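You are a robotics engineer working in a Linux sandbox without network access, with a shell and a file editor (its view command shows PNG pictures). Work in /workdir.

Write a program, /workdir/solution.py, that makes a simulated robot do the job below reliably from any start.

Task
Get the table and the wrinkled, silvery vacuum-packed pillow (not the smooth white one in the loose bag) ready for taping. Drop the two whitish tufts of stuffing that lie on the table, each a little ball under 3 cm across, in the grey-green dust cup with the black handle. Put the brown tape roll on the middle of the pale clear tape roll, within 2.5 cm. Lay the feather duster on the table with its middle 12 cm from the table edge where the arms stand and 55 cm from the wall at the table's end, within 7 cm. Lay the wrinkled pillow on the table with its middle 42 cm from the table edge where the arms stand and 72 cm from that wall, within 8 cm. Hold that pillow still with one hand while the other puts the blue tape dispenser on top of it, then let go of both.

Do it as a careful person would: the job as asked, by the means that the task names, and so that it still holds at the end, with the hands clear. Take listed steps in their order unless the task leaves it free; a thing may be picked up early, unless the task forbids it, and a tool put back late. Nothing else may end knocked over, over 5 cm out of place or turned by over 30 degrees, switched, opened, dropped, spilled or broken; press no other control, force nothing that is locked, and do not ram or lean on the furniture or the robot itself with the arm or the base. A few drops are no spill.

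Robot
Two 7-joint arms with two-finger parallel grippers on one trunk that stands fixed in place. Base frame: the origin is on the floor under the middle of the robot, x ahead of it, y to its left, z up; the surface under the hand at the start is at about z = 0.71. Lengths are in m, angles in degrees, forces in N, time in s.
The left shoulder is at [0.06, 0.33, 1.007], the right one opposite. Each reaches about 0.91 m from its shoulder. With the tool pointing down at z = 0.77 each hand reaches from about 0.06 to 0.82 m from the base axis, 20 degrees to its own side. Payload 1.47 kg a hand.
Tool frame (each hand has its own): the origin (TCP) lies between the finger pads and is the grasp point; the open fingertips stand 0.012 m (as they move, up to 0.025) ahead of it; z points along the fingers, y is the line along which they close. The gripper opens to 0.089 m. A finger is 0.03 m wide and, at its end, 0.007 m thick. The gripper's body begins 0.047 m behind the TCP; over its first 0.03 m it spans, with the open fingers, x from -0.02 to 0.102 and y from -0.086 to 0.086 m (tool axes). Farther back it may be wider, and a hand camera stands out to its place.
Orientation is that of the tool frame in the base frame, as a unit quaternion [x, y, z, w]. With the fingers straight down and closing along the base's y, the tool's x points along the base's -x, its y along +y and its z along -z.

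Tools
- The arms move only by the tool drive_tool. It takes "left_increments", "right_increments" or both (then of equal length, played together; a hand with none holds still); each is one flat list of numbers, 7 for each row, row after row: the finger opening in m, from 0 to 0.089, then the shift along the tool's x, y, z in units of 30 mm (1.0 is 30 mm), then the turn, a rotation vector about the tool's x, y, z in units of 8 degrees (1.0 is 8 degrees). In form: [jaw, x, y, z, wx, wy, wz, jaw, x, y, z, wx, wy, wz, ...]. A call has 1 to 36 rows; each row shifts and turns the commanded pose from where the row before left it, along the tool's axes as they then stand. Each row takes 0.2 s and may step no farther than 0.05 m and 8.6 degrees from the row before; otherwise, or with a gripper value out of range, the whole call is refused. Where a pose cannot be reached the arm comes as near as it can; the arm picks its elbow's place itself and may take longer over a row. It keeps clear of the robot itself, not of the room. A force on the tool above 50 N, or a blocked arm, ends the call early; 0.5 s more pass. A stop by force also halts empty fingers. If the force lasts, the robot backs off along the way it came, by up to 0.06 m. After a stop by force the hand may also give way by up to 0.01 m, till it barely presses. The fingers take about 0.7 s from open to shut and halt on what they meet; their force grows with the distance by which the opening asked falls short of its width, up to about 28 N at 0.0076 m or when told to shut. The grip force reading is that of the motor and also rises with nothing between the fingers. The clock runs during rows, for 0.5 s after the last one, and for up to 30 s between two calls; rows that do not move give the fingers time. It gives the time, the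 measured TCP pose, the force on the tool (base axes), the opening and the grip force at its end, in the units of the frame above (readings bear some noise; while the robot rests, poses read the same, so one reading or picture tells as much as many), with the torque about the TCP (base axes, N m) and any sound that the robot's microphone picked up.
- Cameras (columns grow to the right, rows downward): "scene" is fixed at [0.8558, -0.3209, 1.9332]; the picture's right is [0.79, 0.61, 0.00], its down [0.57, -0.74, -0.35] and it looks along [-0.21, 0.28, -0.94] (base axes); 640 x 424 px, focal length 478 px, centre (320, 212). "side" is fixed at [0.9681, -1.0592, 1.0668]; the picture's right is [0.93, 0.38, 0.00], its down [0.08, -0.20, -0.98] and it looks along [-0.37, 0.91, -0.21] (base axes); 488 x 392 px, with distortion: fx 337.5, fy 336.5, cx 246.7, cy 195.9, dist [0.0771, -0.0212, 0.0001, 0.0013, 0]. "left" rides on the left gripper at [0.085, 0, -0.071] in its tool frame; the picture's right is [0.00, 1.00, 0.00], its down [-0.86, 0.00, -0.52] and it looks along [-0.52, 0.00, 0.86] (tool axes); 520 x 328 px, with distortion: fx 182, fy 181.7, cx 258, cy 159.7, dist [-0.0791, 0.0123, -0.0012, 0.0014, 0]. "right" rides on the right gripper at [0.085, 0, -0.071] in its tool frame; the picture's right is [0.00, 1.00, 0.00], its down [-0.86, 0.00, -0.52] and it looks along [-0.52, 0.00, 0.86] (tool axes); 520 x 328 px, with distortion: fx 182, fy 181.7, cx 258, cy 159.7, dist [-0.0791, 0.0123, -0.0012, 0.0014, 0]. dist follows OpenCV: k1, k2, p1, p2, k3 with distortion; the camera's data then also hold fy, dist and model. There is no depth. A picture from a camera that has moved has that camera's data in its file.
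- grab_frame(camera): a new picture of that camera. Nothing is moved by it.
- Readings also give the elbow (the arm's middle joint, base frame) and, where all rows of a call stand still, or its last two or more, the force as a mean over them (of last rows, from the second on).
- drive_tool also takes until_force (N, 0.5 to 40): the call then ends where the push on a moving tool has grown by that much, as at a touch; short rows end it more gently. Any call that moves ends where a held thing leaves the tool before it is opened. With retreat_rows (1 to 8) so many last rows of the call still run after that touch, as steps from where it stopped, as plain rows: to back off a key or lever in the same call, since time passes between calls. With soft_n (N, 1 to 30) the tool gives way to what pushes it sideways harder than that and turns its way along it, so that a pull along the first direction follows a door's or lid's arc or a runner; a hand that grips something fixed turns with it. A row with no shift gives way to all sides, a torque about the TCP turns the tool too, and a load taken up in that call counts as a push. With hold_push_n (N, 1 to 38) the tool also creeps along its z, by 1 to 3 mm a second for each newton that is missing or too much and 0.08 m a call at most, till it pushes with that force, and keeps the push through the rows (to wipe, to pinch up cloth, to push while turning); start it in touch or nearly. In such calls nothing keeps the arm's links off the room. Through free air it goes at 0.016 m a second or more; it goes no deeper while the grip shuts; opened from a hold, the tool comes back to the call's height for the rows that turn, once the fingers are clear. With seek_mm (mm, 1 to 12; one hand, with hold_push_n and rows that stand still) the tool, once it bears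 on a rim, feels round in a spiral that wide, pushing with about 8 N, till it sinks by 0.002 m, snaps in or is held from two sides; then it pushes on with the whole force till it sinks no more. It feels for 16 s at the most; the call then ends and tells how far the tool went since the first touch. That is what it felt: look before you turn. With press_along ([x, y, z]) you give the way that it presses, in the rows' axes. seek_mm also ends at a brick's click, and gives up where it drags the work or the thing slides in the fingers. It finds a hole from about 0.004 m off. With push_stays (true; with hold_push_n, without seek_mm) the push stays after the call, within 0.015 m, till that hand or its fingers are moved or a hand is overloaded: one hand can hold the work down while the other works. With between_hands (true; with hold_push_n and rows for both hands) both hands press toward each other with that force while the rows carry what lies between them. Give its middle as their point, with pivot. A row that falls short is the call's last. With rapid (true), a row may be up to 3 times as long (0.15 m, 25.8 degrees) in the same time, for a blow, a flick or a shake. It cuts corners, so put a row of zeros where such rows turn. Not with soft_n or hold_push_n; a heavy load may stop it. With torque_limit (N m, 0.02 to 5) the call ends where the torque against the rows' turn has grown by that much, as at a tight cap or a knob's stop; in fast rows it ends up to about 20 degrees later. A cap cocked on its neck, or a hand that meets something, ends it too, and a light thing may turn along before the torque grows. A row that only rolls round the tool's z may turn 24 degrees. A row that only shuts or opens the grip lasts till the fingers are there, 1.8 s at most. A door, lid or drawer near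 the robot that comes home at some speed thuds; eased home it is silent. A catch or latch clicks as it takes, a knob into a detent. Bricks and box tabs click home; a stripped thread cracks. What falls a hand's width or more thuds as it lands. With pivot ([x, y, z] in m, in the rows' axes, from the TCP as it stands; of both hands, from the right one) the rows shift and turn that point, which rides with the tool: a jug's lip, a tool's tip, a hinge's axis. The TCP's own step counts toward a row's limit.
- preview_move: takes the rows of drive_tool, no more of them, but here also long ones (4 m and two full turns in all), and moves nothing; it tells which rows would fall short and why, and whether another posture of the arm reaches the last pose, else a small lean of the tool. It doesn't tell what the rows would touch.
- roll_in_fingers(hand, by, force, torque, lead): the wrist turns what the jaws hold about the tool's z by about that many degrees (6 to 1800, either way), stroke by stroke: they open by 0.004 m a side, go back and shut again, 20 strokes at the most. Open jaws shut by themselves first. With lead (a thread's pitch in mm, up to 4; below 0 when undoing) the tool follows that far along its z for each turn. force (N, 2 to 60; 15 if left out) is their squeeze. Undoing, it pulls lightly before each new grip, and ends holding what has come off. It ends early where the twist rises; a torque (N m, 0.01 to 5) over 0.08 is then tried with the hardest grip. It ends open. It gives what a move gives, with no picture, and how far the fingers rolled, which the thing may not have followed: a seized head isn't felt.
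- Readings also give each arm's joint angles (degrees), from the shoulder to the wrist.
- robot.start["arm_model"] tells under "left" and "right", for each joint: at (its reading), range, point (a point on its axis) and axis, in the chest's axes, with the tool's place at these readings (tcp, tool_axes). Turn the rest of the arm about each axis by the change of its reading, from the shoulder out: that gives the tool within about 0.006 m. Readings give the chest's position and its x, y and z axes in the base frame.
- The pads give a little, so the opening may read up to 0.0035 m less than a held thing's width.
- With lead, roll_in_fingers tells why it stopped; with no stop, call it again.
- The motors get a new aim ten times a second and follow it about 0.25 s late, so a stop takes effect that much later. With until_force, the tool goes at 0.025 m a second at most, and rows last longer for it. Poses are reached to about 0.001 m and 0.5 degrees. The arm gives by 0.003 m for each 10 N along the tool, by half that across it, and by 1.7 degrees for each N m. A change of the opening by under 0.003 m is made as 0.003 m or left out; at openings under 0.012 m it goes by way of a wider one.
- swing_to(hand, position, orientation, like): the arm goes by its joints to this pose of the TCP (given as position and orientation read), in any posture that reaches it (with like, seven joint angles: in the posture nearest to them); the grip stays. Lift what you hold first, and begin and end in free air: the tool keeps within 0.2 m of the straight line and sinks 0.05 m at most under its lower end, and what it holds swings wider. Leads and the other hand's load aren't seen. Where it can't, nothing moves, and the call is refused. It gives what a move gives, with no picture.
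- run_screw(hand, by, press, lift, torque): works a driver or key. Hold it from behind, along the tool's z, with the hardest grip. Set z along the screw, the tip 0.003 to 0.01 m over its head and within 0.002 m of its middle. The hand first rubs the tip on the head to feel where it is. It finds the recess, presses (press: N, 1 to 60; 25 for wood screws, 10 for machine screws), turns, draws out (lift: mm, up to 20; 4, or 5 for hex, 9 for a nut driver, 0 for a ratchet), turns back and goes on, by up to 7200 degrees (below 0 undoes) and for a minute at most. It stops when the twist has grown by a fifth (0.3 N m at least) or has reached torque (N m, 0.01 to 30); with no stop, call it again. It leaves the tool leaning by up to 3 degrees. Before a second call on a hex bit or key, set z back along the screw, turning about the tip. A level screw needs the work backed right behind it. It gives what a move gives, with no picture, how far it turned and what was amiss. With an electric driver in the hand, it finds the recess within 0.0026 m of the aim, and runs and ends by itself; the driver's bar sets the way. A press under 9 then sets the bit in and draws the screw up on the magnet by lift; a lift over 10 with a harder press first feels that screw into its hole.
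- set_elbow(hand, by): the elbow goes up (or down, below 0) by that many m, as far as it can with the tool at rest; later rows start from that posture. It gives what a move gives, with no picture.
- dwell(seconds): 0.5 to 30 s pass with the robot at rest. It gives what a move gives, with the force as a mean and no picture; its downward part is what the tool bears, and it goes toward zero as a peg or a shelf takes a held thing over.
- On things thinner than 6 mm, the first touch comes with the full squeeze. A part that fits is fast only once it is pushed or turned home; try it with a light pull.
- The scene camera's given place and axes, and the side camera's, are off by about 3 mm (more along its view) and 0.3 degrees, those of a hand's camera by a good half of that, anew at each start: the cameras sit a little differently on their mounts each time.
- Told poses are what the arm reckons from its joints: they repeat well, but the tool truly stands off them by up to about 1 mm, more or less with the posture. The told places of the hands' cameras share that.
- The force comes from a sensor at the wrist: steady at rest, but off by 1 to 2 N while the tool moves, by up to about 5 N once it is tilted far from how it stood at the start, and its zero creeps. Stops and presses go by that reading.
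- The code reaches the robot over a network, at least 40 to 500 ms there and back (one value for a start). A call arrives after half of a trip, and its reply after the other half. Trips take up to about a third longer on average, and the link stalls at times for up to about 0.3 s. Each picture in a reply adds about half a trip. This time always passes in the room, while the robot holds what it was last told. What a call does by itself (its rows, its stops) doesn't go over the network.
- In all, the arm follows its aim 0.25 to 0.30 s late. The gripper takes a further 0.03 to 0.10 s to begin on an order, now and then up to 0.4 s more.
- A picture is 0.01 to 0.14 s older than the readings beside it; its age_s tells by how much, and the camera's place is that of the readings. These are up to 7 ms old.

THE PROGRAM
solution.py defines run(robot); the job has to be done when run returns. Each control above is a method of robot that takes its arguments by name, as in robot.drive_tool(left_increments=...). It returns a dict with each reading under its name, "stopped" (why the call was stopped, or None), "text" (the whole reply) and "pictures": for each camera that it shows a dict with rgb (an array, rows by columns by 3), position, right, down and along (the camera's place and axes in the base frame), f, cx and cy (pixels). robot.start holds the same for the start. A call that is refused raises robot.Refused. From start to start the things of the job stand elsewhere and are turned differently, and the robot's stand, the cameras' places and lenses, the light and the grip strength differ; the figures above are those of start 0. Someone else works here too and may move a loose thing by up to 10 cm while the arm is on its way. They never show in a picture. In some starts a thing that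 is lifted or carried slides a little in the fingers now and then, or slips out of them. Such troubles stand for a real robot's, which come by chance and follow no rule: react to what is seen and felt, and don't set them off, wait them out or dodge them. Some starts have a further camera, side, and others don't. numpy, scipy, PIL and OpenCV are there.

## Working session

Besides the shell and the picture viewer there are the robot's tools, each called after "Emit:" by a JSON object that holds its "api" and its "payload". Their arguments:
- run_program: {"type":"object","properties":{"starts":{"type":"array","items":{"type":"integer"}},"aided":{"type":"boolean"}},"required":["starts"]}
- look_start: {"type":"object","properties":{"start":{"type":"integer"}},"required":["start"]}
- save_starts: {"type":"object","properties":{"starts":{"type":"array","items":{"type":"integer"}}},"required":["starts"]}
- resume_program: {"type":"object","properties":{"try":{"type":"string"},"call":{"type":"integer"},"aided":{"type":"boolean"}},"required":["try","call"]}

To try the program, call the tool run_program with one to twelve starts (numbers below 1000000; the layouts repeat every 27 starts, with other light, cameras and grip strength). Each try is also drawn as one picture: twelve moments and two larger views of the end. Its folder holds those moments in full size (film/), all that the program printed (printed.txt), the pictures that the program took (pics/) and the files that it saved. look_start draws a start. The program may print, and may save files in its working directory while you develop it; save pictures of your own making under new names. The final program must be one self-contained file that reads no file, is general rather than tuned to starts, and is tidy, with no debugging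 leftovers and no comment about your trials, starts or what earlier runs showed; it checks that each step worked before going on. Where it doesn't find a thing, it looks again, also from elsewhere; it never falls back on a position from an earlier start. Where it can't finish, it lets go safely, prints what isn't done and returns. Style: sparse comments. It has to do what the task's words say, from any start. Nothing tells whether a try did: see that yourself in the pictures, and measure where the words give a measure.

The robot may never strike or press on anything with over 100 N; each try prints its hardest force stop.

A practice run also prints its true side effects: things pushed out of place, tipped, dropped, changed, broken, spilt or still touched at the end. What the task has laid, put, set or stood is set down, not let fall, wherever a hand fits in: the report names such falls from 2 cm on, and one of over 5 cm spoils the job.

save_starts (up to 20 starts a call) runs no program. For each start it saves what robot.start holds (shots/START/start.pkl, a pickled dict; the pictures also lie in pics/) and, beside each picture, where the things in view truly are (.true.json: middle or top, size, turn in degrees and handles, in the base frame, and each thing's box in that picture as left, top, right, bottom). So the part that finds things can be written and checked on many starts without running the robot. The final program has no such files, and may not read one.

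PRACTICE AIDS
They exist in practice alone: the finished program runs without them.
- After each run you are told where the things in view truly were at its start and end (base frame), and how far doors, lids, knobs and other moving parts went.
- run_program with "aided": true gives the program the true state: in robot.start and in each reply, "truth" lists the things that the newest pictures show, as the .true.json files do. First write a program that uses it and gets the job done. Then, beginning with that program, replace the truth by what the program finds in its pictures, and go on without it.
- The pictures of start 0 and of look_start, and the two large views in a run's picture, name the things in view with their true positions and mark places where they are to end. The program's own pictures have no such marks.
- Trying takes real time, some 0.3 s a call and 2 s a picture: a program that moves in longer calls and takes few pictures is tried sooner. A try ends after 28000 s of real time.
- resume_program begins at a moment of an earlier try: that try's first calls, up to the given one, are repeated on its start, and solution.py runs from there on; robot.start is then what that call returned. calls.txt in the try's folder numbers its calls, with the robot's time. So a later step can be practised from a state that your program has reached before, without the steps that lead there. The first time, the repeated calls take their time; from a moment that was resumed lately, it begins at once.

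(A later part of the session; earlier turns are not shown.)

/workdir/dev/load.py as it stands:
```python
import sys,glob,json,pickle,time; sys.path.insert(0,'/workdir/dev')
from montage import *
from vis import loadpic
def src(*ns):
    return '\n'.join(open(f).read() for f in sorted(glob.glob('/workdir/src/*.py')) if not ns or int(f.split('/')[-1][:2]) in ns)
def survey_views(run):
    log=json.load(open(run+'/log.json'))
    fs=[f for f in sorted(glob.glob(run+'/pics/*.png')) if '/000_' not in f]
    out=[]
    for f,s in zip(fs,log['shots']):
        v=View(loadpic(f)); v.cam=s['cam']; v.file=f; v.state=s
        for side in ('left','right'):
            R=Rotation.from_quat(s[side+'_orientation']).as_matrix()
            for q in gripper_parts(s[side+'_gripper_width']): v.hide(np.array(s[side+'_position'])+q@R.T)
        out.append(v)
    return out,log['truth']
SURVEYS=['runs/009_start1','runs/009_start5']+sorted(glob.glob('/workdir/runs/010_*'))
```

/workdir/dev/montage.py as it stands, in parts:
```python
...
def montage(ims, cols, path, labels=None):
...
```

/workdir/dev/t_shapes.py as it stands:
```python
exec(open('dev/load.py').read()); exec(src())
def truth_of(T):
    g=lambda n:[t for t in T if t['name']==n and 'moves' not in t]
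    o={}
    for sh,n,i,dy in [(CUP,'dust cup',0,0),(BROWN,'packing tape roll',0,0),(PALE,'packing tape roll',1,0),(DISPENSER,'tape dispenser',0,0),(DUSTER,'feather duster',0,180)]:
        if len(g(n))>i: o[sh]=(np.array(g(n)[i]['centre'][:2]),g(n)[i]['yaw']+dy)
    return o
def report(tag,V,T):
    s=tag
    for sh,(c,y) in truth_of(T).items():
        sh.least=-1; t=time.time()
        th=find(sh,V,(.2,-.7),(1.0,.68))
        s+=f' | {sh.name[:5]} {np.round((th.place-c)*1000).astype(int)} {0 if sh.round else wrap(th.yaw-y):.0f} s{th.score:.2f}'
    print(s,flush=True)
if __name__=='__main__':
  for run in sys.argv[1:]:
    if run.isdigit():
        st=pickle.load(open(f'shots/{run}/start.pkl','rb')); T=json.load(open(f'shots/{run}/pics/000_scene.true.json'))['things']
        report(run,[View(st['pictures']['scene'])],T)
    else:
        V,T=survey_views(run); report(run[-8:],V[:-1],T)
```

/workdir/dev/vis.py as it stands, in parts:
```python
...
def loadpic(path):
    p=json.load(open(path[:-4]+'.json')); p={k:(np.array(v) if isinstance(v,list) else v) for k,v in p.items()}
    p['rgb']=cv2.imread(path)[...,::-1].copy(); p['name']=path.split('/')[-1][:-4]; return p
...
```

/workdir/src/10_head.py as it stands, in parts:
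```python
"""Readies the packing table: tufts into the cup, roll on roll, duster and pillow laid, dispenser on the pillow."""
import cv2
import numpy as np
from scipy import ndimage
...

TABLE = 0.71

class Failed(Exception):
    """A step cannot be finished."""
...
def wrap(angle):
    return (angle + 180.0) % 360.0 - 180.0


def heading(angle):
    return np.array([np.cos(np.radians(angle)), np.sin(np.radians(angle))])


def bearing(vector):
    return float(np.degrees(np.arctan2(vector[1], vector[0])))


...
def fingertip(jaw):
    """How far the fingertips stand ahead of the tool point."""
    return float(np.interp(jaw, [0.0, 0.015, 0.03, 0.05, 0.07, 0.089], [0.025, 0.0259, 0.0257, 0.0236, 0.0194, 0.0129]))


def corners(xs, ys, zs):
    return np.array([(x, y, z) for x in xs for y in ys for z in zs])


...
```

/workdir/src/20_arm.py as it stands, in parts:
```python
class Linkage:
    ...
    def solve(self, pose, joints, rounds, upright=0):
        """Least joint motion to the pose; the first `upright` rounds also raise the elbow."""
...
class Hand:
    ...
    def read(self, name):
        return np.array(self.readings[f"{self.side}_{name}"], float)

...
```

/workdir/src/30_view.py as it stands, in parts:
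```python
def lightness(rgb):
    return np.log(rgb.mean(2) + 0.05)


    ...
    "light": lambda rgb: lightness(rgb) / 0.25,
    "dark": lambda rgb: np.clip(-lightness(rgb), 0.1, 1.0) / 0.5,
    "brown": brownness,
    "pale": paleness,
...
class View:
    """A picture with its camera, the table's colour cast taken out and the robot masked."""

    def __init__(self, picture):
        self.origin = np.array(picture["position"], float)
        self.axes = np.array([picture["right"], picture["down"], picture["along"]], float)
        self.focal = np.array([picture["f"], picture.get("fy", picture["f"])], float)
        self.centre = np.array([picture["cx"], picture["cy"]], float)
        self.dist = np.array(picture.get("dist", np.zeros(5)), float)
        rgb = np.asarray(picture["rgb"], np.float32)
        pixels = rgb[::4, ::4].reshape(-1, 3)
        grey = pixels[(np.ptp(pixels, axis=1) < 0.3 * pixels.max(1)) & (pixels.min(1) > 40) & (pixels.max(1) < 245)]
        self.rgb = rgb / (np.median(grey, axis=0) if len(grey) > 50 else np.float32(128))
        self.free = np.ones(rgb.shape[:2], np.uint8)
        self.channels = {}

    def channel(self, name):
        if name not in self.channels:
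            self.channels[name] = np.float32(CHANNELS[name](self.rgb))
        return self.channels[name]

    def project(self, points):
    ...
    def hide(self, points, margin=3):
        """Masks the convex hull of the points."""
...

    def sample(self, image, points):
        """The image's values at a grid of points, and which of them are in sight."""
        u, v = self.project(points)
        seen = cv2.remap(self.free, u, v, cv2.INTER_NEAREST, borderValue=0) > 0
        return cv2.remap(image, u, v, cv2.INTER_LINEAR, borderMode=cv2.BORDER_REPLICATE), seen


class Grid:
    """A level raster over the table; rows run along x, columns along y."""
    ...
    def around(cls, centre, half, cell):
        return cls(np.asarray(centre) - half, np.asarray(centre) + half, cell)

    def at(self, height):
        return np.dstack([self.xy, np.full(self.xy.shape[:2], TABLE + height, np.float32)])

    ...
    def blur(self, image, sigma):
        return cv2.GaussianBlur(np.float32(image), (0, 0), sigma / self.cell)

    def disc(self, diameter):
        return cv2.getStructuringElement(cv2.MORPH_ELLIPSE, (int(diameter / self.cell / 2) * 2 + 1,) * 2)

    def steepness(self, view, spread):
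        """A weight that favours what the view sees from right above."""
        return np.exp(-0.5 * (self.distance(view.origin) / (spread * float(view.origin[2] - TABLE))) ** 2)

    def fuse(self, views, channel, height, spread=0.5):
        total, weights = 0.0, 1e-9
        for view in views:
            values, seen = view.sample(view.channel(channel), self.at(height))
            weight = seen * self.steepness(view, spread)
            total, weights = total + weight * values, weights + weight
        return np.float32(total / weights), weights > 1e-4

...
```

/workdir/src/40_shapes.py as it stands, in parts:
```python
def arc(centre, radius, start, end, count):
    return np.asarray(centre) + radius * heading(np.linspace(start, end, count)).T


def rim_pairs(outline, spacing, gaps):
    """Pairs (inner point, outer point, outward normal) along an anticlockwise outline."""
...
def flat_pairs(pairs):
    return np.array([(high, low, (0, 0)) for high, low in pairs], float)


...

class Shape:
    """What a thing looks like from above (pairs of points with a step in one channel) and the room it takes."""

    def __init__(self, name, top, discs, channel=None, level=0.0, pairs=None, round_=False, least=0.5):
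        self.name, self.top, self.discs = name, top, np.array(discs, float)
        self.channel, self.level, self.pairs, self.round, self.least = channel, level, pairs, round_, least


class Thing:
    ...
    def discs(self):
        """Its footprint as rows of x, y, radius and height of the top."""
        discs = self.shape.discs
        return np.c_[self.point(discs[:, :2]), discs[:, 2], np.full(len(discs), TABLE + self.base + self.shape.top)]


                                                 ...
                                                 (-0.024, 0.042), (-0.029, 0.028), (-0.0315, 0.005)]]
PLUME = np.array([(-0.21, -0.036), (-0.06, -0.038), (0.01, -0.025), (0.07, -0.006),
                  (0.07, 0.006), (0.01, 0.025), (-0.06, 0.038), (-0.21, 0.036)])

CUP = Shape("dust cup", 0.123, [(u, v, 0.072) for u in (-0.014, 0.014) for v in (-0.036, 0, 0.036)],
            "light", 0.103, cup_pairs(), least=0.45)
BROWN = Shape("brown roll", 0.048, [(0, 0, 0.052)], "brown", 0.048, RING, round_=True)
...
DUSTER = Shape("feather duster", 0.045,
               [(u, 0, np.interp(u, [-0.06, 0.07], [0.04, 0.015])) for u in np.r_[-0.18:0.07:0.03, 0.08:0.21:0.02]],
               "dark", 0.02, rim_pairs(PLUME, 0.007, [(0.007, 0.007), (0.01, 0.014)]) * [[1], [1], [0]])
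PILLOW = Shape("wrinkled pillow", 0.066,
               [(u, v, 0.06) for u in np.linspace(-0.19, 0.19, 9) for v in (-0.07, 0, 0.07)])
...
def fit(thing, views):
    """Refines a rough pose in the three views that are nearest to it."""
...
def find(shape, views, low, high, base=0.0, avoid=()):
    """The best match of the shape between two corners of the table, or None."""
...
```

```bash
cd /workdir && cat > dev/t_perview.py <<'E'
exec(open('dev/t_shapes.py').read().split("if __name__")[0])
for run in sys.argv[1:]:
    V,T=survey_views(run); tr=truth_of(T); print(run)
    for v in V:
        j=json.load(open(v.file[:-4]+'.json'))
        s=f"{v.file[-13:-4]:9} {np.round(v.origin,2)} age {j.get('age_s')}"
        for sh,(c,y) in tr.items():
            u,w=v.project(np.array([[*c,.75]]))
            if 40<u[0]<v.rgb.shape[1]-40 and 30<w[0]<v.rgb.shape[0]-30 and (np.linalg.norm(v.origin[:2]-c)<.36 or v.cam=='scene'):
                th=fit(Thing(sh,c,y),[v])
                if th.score>.4: s+=f' | {sh.name[:5]} {np.round((th.place-c)*1000).astype(int)} {0 if sh.round else wrap(th.yaw-y):.0f} s{th.score:.2f}'
        print(s)
E
python3 dev/t_perview.py runs/010_start3 runs/010_start28; cat runs/010_start3/pics/027_left.json; cat runs/010_start3/calls.txt | cut -c1-150 | sed -n 1,12p
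```

```text
runs/010_start3
005_right [ 0.47 -0.33  1.03] age 0.019 | dust  [ 2 -2] 1 s0.92
010_right [ 0.47 -0.1   1.03] age 0.028 | dust  [  6 -10] 0 s0.84
012_right [ 0.66 -0.1   1.05] age 0.04
015_right [ 0.82 -0.08  1.07] age 0.029
017_right [ 0.84 -0.3   1.07] age 0.039
020_right [ 0.67 -0.32  1.05] age 0.018
022_right [ 0.66 -0.55  1.05] age 0.039
025_right [ 0.47 -0.55  1.03] age 0.017 | dust  [1 1] 0 s0.79
/027_left [0.47 0.33 1.03] age 0.042 | pale  [0 7] 0 s0.88 | tape  [2 8] 3 s0.41
/029_left [0.47 0.11 1.03] age 0.035 | tape  [ 1 11] 5 s0.89
/033_left [0.66 0.11 1.05] age 0.021
/035_left [0.83 0.12 1.07] age 0.029
/037_left [0.86 0.33 1.09] age 0.032 | feath [4 6] -2 s0.85
/040_left [0.67 0.33 1.06] age 0.035 | brown [0 7] 0 s0.96
042_scene [ 1.22 -0.85  1.95] age 0.101 | dust  [-1  0] -4 s0.72 | brown [ 3 -3] 0 s0.74 | pale  [3 1] 0 s0.66 | tape  [ 6 -3] 2 s0.73 | feath [ 6 -3] -5 s0.65
runs/010_start28
005_right [ 0.47 -0.33  1.03] age 0.015 | dust  [ 0 -9] 0 s0.87
010_right [ 0.47 -0.1   1.03] age 0.016
012_right [ 0.66 -0.1   1.05] age 0.022
014_right [ 0.82 -0.08  1.07] age 0.014
017_right [ 0.84 -0.3   1.07] age 0.034
019_right [ 0.67 -0.32  1.05] age 0.029
021_right [ 0.66 -0.55  1.05] age 0.032
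024_right [ 0.47 -0.55  1.03] age 0.027 | dust  [15  7] -5 s0.44
/026_left [0.47 0.33 1.03] age 0.036 | pale  [1 0] 0 s0.78 | tape  [-4 -1] 2 s0.97
/028_left [0.47 0.11 1.03] age 0.026
/032_left [0.66 0.11 1.05] age 0.034 | brown [-2 -3] 0 s0.96
/034_left [0.83 0.12 1.07] age 0.022 | brown [ 0 -3] 0 s0.63
/036_left [0.86 0.33 1.09] age 0.018 | feath [ 3 -1] 0 s0.90
/039_left [0.67 0.33 1.06] age 0.015 | brown [-1  0] 0 s0.98
041_scene [ 0.8  -0.16  2.12] age 0.087 | dust  [-6 -3] 1 s0.87 | brown [-3 -5] 0 s0.87 | tape  [-3 -6] 3 s0.82 | feath [-7 -8] -1 s0.80
{"position": [0.4713, 0.3309, 1.0337], "right": [0.0008, -1.0, -0.0002], "down": [-0.9312, -0.0009, 0.3644], "along": [-0.3644, -0.0, -0.9312], "f": 182.0, "cx": 258.0, "cy": 159.7, "fy": 181.7, "dist": [-0.0791, 0.0123, -0.0012, 0.0014, 0], "model": "radial", "age_s": 0.042}1 3.6 s swing_to
2 7.3 s swing_to
3 8.5 s drive_tool
4 8.6 s grab_frame
5 10.8 s drive_tool
6 11.8 s swing_to
7 13.0 s drive_tool
8 13.1 s grab_frame
9 15.6 s drive_tool
10 15.7 s grab_frame
11 18.3 s drive_tool
12 18.3 s grab_frame
```

```bash
cd /workdir && cat > dev/t_fing.py <<'E'
exec(open('dev/t_shapes.py').read().split("if __name__")[0])
out=[];lab=[]
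for run in SURVEYS:
    V,T=survey_views(run)
    for cam in ('left','right'):
        W=[v for v in V if v.cam==cam]
        v=W[0]; s=v.state; R=Rotation.from_quat(s[cam+'_orientation']).as_matrix(); p=np.array(s[cam+'_position'])
        im=np.median([np.clip(w.rgb*120,0,255) for w in W],axis=0).astype('u1')[...,::-1]
        k=4; x0,y0=200,150
        im=cv2.resize(im[y0:y0+100,x0:x0+116],None,fx=k,fy=k,interpolation=cv2.INTER_CUBIC)
        w=s[cam+'_gripper_width']
        for q in corners((-.015,.015),(-w/2,w/2,-w/2-.007,w/2+.007),(fingertip(w),)):
            u,vv=v.project((p+R@q)[None]); cv2.circle(im,(int((u[0]-x0+.5)*k),int((vv[0]-y0+.5)*k)),2,(0,0,255),-1)
        out.append(im); lab.append(run[-7:]+cam[0]+f' {w:.4f}')
sel=[i for i,l in enumerate(lab) if any(t in l for t in ('start3l','start3r','tart28','tart37','tart17','tart24'))]
montage([out[i] for i in sel[:9]],3,'view/a.png',[lab[i] for i in sel[:9]])
E
python3 dev/t_fing.py
```

```text
(no output)
```

View /workdir/view/a.png

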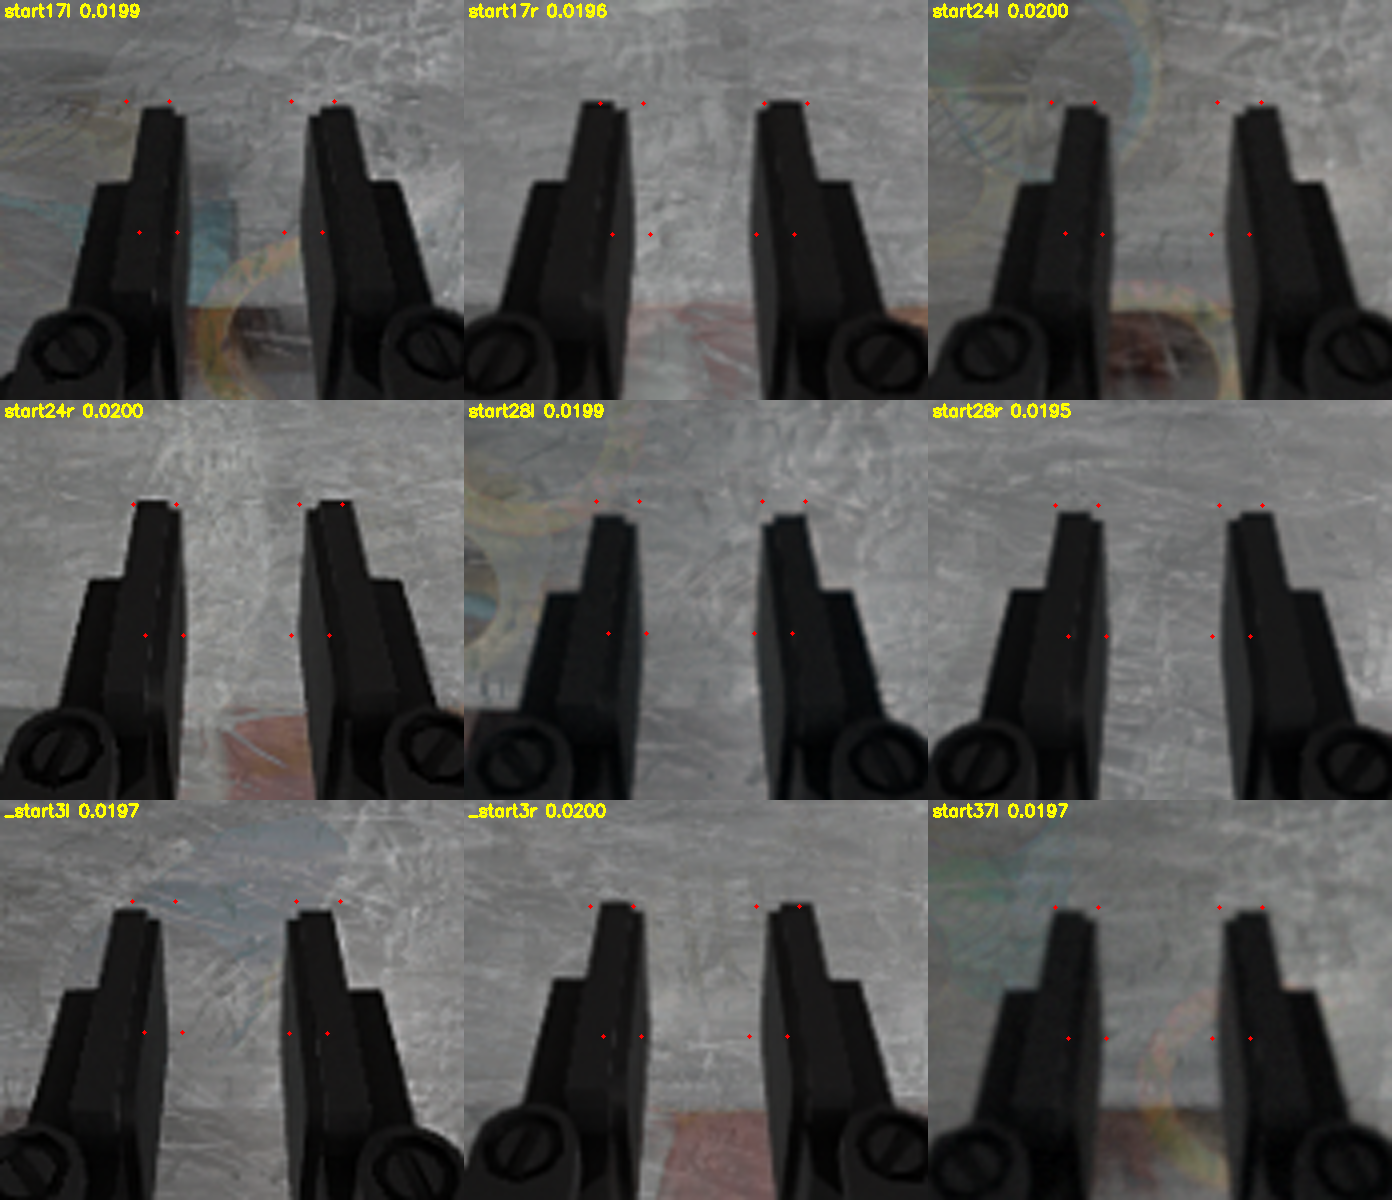

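```bash
cd /workdir
cat > dev/t_tuftview.py <<'E'
exec(open('dev/t_shapes.py').read().split("if __name__")[0])
out=[];lab=[]
for run in SURVEYS[::1]:
    V,T=survey_views(run); V=V[:-1]
    for t in [t for t in T if t['name']=='stuffing tuft']:
        c=np.array(t['centre'][:2]); g=Grid.around(c,.035,.0005)
        W=[v for v in sorted(V,key=lambda v:np.linalg.norm(v.origin[:2]-c)) if v.sample(v.free,Grid.around(c,.01,.01).at(.007))[1].all()][:4]
        for v in W:
            s,m=v.sample(v.rgb,g.at(.007)); out.append(np.clip((s[...,::-1]/np.median(s)-.4)*190,0,255).astype('u1')); lab.append(f'{run[-2:]} {np.linalg.norm(v.origin[:2]-c):.2f}')
        out+=[np.zeros_like(out[0])]*(4-len(W)); lab+=['']*(4-len(W))
montage(out,12,'view/a.png',lab)
E
python3 dev/t_tuftview.py
```

```text
(no output)
```

View /workdir/view/a.png

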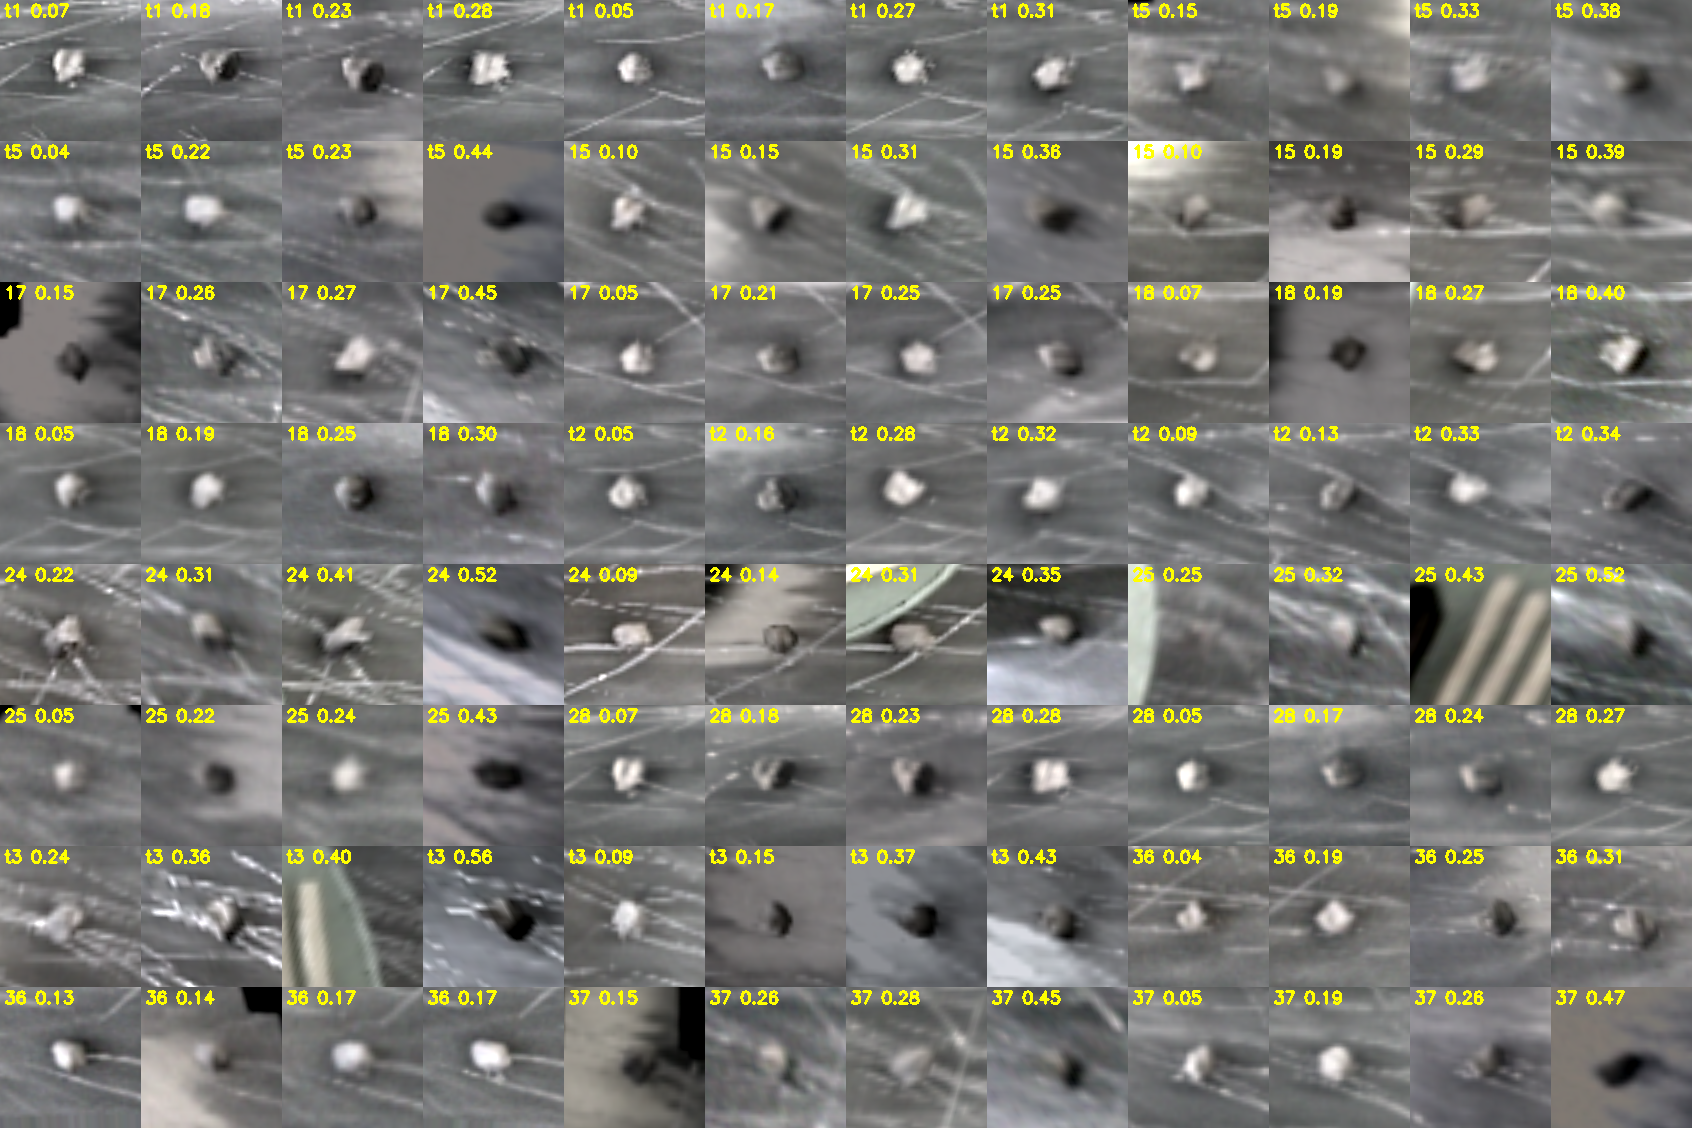

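```bash
cd /workdir
python3 - <<'E'
s=open('src/40_shapes.py').read()
s=s.replace('''               "dark", 0.02, rim_pairs(PLUME, 0.007, [(0.007, 0.007), (0.01, 0.014)]) * [[1], [1], [0]])''','''               "light", 0.02, duster_pairs())''')
s=s.replace('''class Shape:''','''def duster_pairs():
    plume = np.array([(-0.21, -0.036), (-0.06, -0.038), (0.01, -0.025), (0.07, -0.006),
                      (0.07, 0.006), (0.01, 0.025), (-0.06, 0.038), (-0.21, 0.036)])
    pairs = [(outer, inner) for inner, outer, _ in rim_pairs(plume, 0.007, [(0.007, 0.007), (0.01, 0.014)])]
    return flat_pairs(pairs + [((u, 0), (u, v)) for u in np.linspace(0.085, 0.19, 10) for v in (-0.022, 0.022)])


class Shape:''')
a=s.index('PLUME = np.array'); b=s.index('\nCUP = Shape')
s=s[:a]+s[b:]
open('src/40_shapes.py','w').write(s)
s=open('src/30_view.py').read()
s=s.replace('''    "dark": lambda rgb: np.clip(-lightness(rgb), 0.1, 1.0) / 0.5,\n''','')
open('src/30_view.py','w').write(s)
E
cat > src/50_table.py <<'E'


def best_line(steps, grid, axis):
    """The straight line, about square to a base axis, with the greatest mean step: (unit normal, offset, step)."""
    known = np.isfinite(steps)
    points, best = grid.xy[known], (None, 0.0, -np.inf)
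    for angle in 90 * axis + np.arange(-6, 6.1, 0.5):
        offsets = points @ heading(angle)
        bins = np.rint((offsets - offsets.min()) / grid.cell).astype(int)
        means = np.bincount(bins, steps[known]) / np.maximum(np.bincount(bins), 0.4 / grid.cell)
        if means.max() > best[2]:
            best = heading(angle), offsets.min() + means.argmax() * grid.cell, float(means.max())
    return best


class Table:
    """The near edge and the wall, as lines."""

    def __init__(self, views):
        grid = Grid((0.0, -0.6), (0.4, 0.5), 0.003)
        light, seen = grid.fuse(views, "light", 0.0)
        top = np.where(seen, np.clip(light, -3, -1) / 2 - grid.fuse(views, "brown", 0.0)[0], np.nan)
        self.outward, self.edge, edge_step = best_line(np.roll(top, -2, 0) - np.roll(top, 2, 0), grid, 0)
        grid = Grid((self.edge + 0.02, 0.4), (1.05, 1.0), 0.003)
        light, seen = grid.fuse(views, "light", 0.0)
        light = np.where(seen, light, np.nan)
        steps = np.clip(np.roll(light, -2, 1) - np.roll(light, 2, 1), -1, 1)
        steps[:, [0, 1, -2, -1]] = np.nan
        self.wallward, self.wall, wall_step = best_line(steps, grid, 1)
        self.steps = edge_step, wall_step

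    def from_edge(self, points):
        return np.asarray(points)[..., :2] @ self.outward - self.edge

    def from_wall(self, points):
        return self.wall - np.asarray(points)[..., :2] @ self.wallward

    def spot(self, from_edge, from_wall):
        return np.linalg.solve([self.outward, self.wallward], [self.edge + from_edge, self.wall - from_wall])


def agreement(views, grid, height):
    """How well the views' fine texture agrees on a level at that height."""
    total = squares = weights = weight_squares = np.zeros(grid.xy.shape[:2], np.float32)
    for view in views:
        values, seen = view.sample(view.channel("grain"), grid.at(height))
        weight = seen * grid.steepness(view, 0.65)
        total, squares = total + weight * values, squares + (weight * values) ** 2
        weights, weight_squares = weights + weight, weight_squares + weight ** 2
    return grid.blur(total ** 2 - squares, 0.009) / (grid.blur(weights ** 2 - weight_squares, 0.009) + 0.01)
E
cat > dev/t_table.py <<'E'
exec(open('dev/t_shapes.py').read().split("if __name__")[0])
out=[];lab=[]
for run in SURVEYS:
    V,T=survey_views(run); V=V[:-1]
    wall=[t for t in T if t['name']=='packing table'][0]['centre'][1]+.807
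    t=time.time(); tb=Table(V)
    c,y=truth_of(T)[DUSTER]; th=find(DUSTER,V,(.2,-.7),(1.0,.68))
    print(run[-7:],np.round(tb.spot(.12,.55)-[.305,wall-.55],4),np.round(tb.spot(.42,.72)-[.6,wall-.72],4),round(bearing(tb.outward),1),round(bearing(tb.wallward),1),np.round(tb.steps,2),round(time.time()-t,1),np.round(th.place-c,3),round(wrap(th.yaw-y)),round(th.score,2))
    if len(out)<12:
        g=Grid((.18,-.8),(1.1,.7),.003)
        hs=np.arange(.02,.085,.005); C=np.array([agreement(V,g,h) for h in hs]); C0=agreement(V,g,0)
        out+=[np.clip(C.max(0)*300,0,255).astype('u1'),np.clip(C0*300,0,255).astype('u1'),cv2.applyColorMap((C.argmax(0)*20).astype('u1'),cv2.COLORMAP_TURBO)]
montage(out,3,'view/a.png')
E
python3 dev/t_table.py
```

```text
_start1 [-0.002 -0.003] [ 0.003 -0.003] 0.0 90.0 [0.83 0.66] 2.4 [-0.004 -0.009] 0 0.9
_start5 [-0.002  -0.2343] [ 0.003  -0.2087] 0.0 95.0 [1.04 0.65] 2.2 [-0.002 -0.007] 0 0.89
start15 [-0.005  -0.2246] [ 0.     -0.2015] 0.0 94.5 [0.98 0.66] 2.2 [-0.    -0.007] 0 0.95
start17 [-0.002  -0.2196] [ 0.003  -0.2016] 0.0 93.5 [0.93 0.69] 2.3 [-0.002 -0.004] 0 0.89
start18 [-0.005  -0.2385] [ 0.     -0.2104] 0.0 95.5 [1.01 0.66] 2.3 [-0.003 -0.005] -1 0.92
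_start2 [-0.0055 -0.0006] [0.0009 0.0021] 0.5 90.5 [0.92 0.6 ] 2.3 [-0.003 -0.005] 0 0.79
start24 [ 0.001  -0.2232] [ 0.006  -0.2027] 0.0 94.0 [1.01 0.68] 2.3 [-0.001 -0.007] -1 0.92
start25 [-0.005  0.003] [0.    0.003] 0.0 90.0 [0.9  0.66] 2.3 [ 0.001 -0.006] -1 0.91
start28 [-0.005 -0.003] [ 0.    -0.003] 0.0 90.0 [0.84 0.67] 2.3 [-0.004 -0.009] 0 0.91
_start3 [-0.002   0.0085] [0.003  0.0111] 0.0 90.5 [1.02 0.64] 2.3 [-0.006  0.004] 0 0.73
start36 [-0.002   0.0015] [0.003  0.0041] 0.0 90.5 [1.02 0.65] 2.3 [-0.    -0.003] -1 0.87
start37 [-0.002  -0.2343] [ 0.003  -0.2087] 0.0 95.0 [0.98 0.66] 2.1 [ 0.004 -0.002] 0 0.92
```

View /workdir/view/a.png

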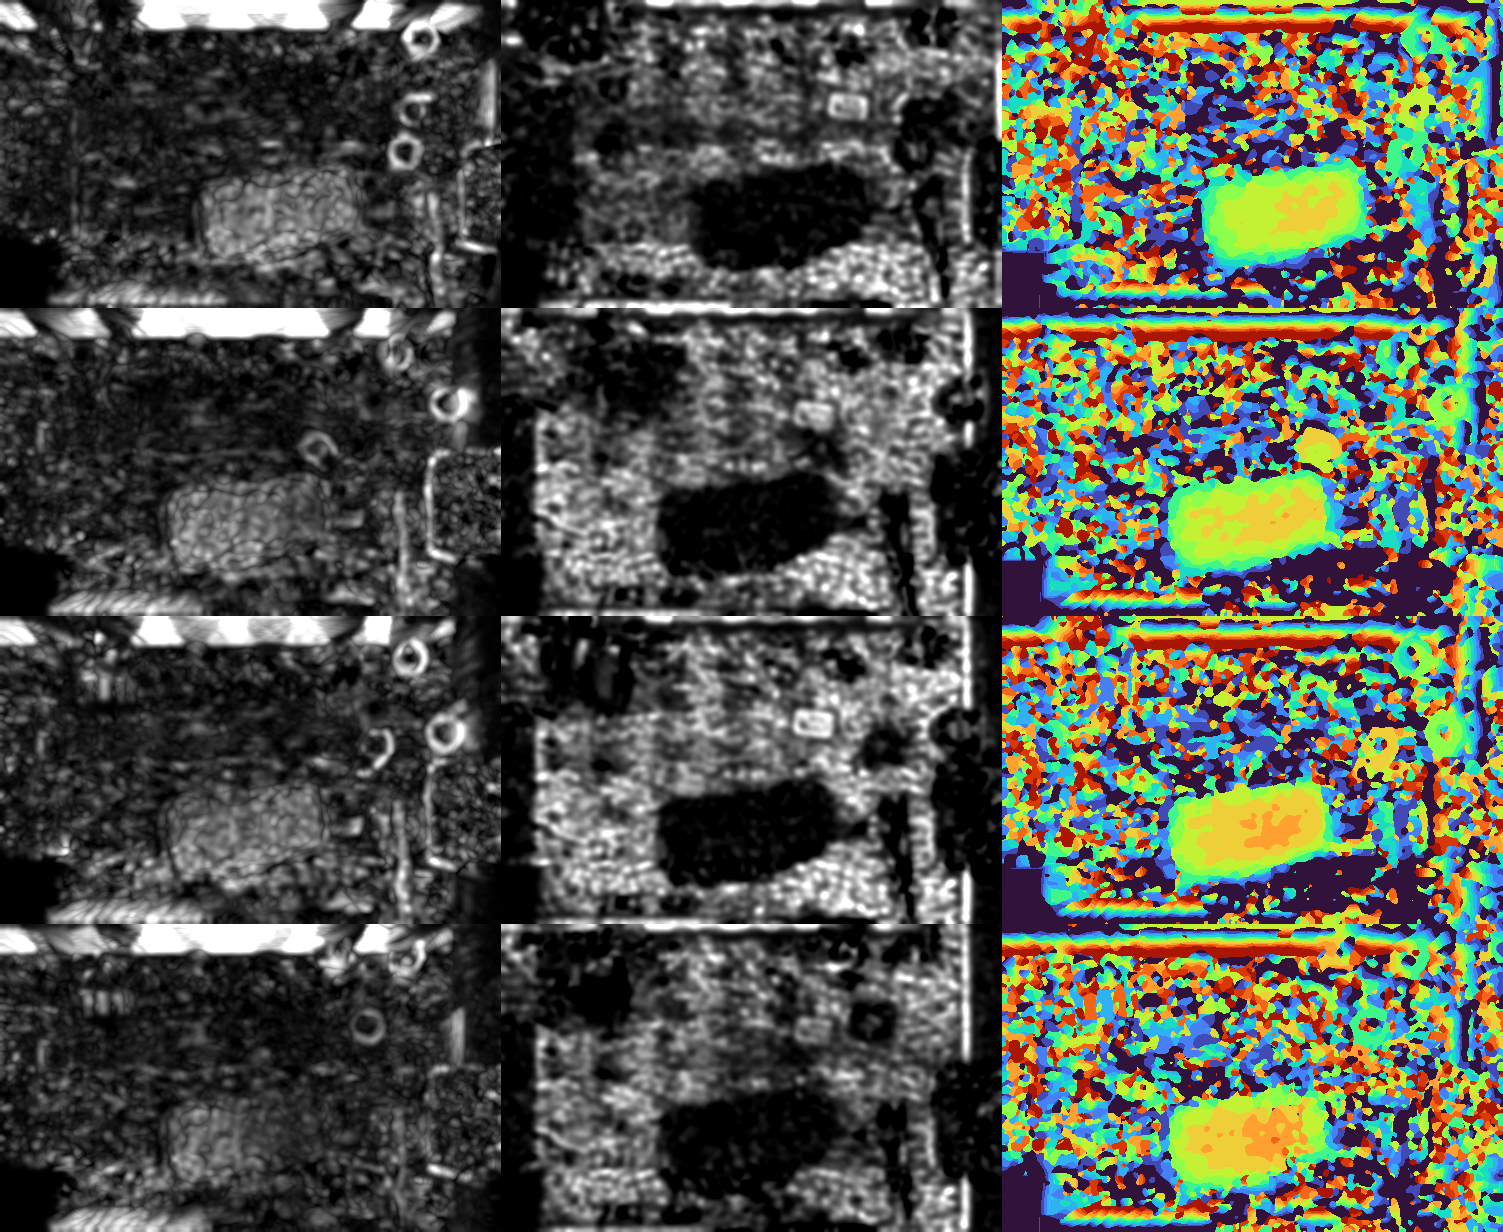

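```bash
cd /workdir && python3 - <<'E'
s=open('src/30_view.py').read()
s=s.replace('''    def __init__(self, picture):
        self.origin''','''    def __init__(self, picture, camera):
        self.camera = camera
        self.origin''')
s=s.replace('''    def sample(self, image, points):''','''    def without(self, things):
        """A copy in which these things are masked too."""
        view = copy.copy(self)
        view.free = self.free.copy()
        for thing in things:
            view.hide(thing.hull())
        return view

    def sample(self, image, points):''')
open('src/30_view.py','w').write(s)
s=open('src/10_head.py').read()
s=s.replace('import cv2\n','import copy\n\nimport cv2\n')
open('src/10_head.py','w').write(s)
s=open('src/40_shapes.py').read()
s=s.replace('''

GAPS =''','''
    def hull(self):
        rims = np.concatenate([arc((x, y), radius, 0, 330, 12) for x, y, radius, _ in self.discs()])
        return np.concatenate([np.c_[rims, np.full(len(rims), TABLE + z)] for z in (0, self.base + self.shape.top)])


GAPS =''')
open('src/40_shapes.py','w').write(s)
s=open('dev/load.py').read()
s=s.replace("View(loadpic(f))","View(loadpic(f),s['cam'])")
open('dev/load.py','w').write(s)
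s=open('dev/t_shapes.py').read()
s=s.replace("View(st['pictures']['scene'])","View(st['pictures']['scene'],'scene')")
open('dev/t_shapes.py','w').write(s)
E
cat > src/50_table.py <<'E'


def best_line(level, seen, grid, axis):
    """The long line, about square to a base axis, across which the level rises most: (unit normal, offset)."""
    level = np.where(seen, level, np.nan)
    steps = np.clip(np.roll(level, -2, axis) - np.roll(level, 2, axis), -1, 1)[2:-2, 2:-2]
    points, steps = grid.xy[2:-2, 2:-2][np.isfinite(steps)], steps[np.isfinite(steps)]
    lines = []
    for angle in 90 * axis + np.arange(-8, 8.1, 0.5):
        offsets = points @ heading(angle)
        bins = np.rint((offsets - offsets.min()) / grid.cell).astype(int)
        means = np.bincount(bins, steps) / np.maximum(np.bincount(bins), 0.5 / grid.cell)
        lines.append((means.max(), angle, offsets.min() + means.argmax() * grid.cell))
    step, angle, offset = max(lines)
    if step < 0.25:
        raise Failed("the table's edge or the wall was not seen")
    return heading(angle), offset


class Table:
    """The table's near edge and the wall at its end."""

    def __init__(self, views):
        grid = Grid((0.0, -0.6), (0.4, 0.5), 0.003)
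        light, seen = grid.fuse(views, "light", 0.0)
        level = np.clip(light, -3, -1) / 2 - grid.fuse(views, "brown", 0.0)[0]
        self.outward, self.edge = best_line(level, seen, grid, 0)
        grid = Grid((self.edge + 0.02, 0.4), (1.05, 1.0), 0.003)
        self.wallward, self.wall = best_line(*grid.fuse(views, "light", 0.0), grid, 1)

    def from_edge(self, points):
        return np.asarray(points)[..., :2] @ self.outward - self.edge

    def from_wall(self, points):
        return self.wall - np.asarray(points)[..., :2] @ self.wallward

    def spot(self, from_edge, from_wall):
        return np.linalg.solve([self.outward, self.wallward], [self.edge + from_edge, self.wall - from_wall])

    def holds(self, points, margin):
        ahead = self.from_edge(points)
        return (ahead > margin) & (ahead < DEPTH - margin) & (self.from_wall(points) > margin)


def agreement(views, grid, height, table):
    """How well the fine texture of each camera's views agrees on a level at that height."""
    points, products, pairs = grid.at(height), 0.0, 0.0
    for camera in {view.camera for view in views}:
        total = squares = weights = weight_squares = np.float32(0)
        for view in (view for view in views if view.camera == camera):
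            values, seen = view.sample(view.channel("grain"), points)
            beyond = points + (points - np.float32(view.origin)) * np.float32(height / (view.origin[2] - TABLE - height))
            weight = seen * table.holds(beyond, 0.01) * grid.steepness(view, 0.65)
            total, squares = total + weight * values, squares + (weight * values) ** 2
            weights, weight_squares = weights + weight, weight_squares + weight ** 2
        products, pairs = products + total ** 2 - squares, pairs + weights ** 2 - weight_squares
    return grid.blur(products, 0.009) / (grid.blur(pairs, 0.009) + 0.01)


def find_pillow(views, table, low, high):
    """The large, finely wrinkled plateau that the views agree on, or None."""
    grid = Grid(low, high, 0.003)
    raised = np.max([agreement(views, grid, height, table) for height in np.arange(0.04, 0.076, 0.005)], axis=0)
    mask = np.uint8(grid.blur(raised - agreement(views, grid, 0.0, table), 0.008) > 0.2)
    labels, count = ndimage.label(cv2.morphologyEx(np.uint8(ndimage.binary_fill_holes(mask)), cv2.MORPH_OPEN, grid.disc(0.11)))
    if not count:
        return None
    points = grid.xy[labels == 1 + np.argmax(np.bincount(labels.ravel())[1:])].astype(float)
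    area = len(points) * grid.cell ** 2
    axis = np.linalg.eigh(np.cov(points.T))[1][:, 1]
    pillow = Thing(PILLOW, points.mean(0), bearing(axis * np.sign(axis @ table.wallward)), score=area)
    pillow.debug = mask, labels, raised
    return pillow if 0.07 < area < 0.17 else None
E
sed -i 's/^TABLE = 0.71$/TABLE, DEPTH = 0.71, 0.92/' src/10_head.py
cat > dev/t_table.py <<'E'
exec(open('dev/t_shapes.py').read().split("if __name__")[0])
out=[];lab=[]
for run in SURVEYS:
    V,T=survey_views(run); V=V[:-1]
    wall=[t for t in T if t['name']=='packing table'][0]['centre'][1]+.807
    things=[Thing(sh,c,y) for sh,(c,y) in truth_of(T).items()]
    W=[v.without(things) for v in V]
    t=time.time(); tb=Table(W); t1=time.time()-t; t=time.time()
    p=find_pillow(W,tb,(.2,-.7),(1.1,.6))
    print(run[-7:],np.round(tb.spot(.12,.55)-[.305,wall-.55],4),np.round(tb.spot(.42,.72)-[.6,wall-.72],4),round(t1,1),round(time.time()-t,1),np.round(p.place-[.82,wall-.659],3),round(p.yaw),round(p.score,3))
    m,l,r=p.debug; out.append(np.dstack([np.clip(r*300,0,255),m*100,(l>0)*100]).astype('u1'))
montage(out,4,'view/a.png')
E
python3 dev/t_table.py
```

```text
_start1 [-0.002 -0.003] [ 0.003 -0.003] 0.4 1.8 [ 0.003 -0.001] 102 0.115
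_start5 [-0.002   0.0062] [0.003  0.0035] 0.3 1.7 [ 0.006 -0.002] 99 0.111
start15 [-0.002  0.004] [0.003 0.004] 0.3 1.7 [ 0.006 -0.002] 99 0.11
start17 [0.001  0.0012] [ 0.006  -0.0014] 0.3 1.5 [ 0.006 -0.001] 101 0.108
start18 [-0.002   0.0062] [0.003  0.0035] 0.3 1.5 [ 0.004 -0.001] 99 0.109
_start2 [-0.0055  0.003 ] [0.001 0.003] 0.3 1.6 [ 0.002 -0.002] 100 0.11
start24 [-0.0016  0.0002] [ 0.0049 -0.0025] 0.3 1.6 [ 0.006 -0.002] 101 0.11
start25 [-0.005  0.003] [0.    0.003] 0.3 1.5 [ 0.007 -0.006] 101 0.116
start28 [-0.005 -0.003] [ 0.    -0.003] 0.3 1.6 [ 0.002 -0.003] 101 0.114
_start3 [-0.002   0.0085] [0.003  0.0111] 0.3 1.6 [ 0.006 -0.002] 100 0.115
start36 [-0.002   0.0015] [0.003  0.0041] 0.3 1.5 [0.005 0.001] 101 0.112
start37 [0.001 0.001] [0.006 0.001] 0.3 1.5 [ 0.009 -0.002] 98 0.108
```

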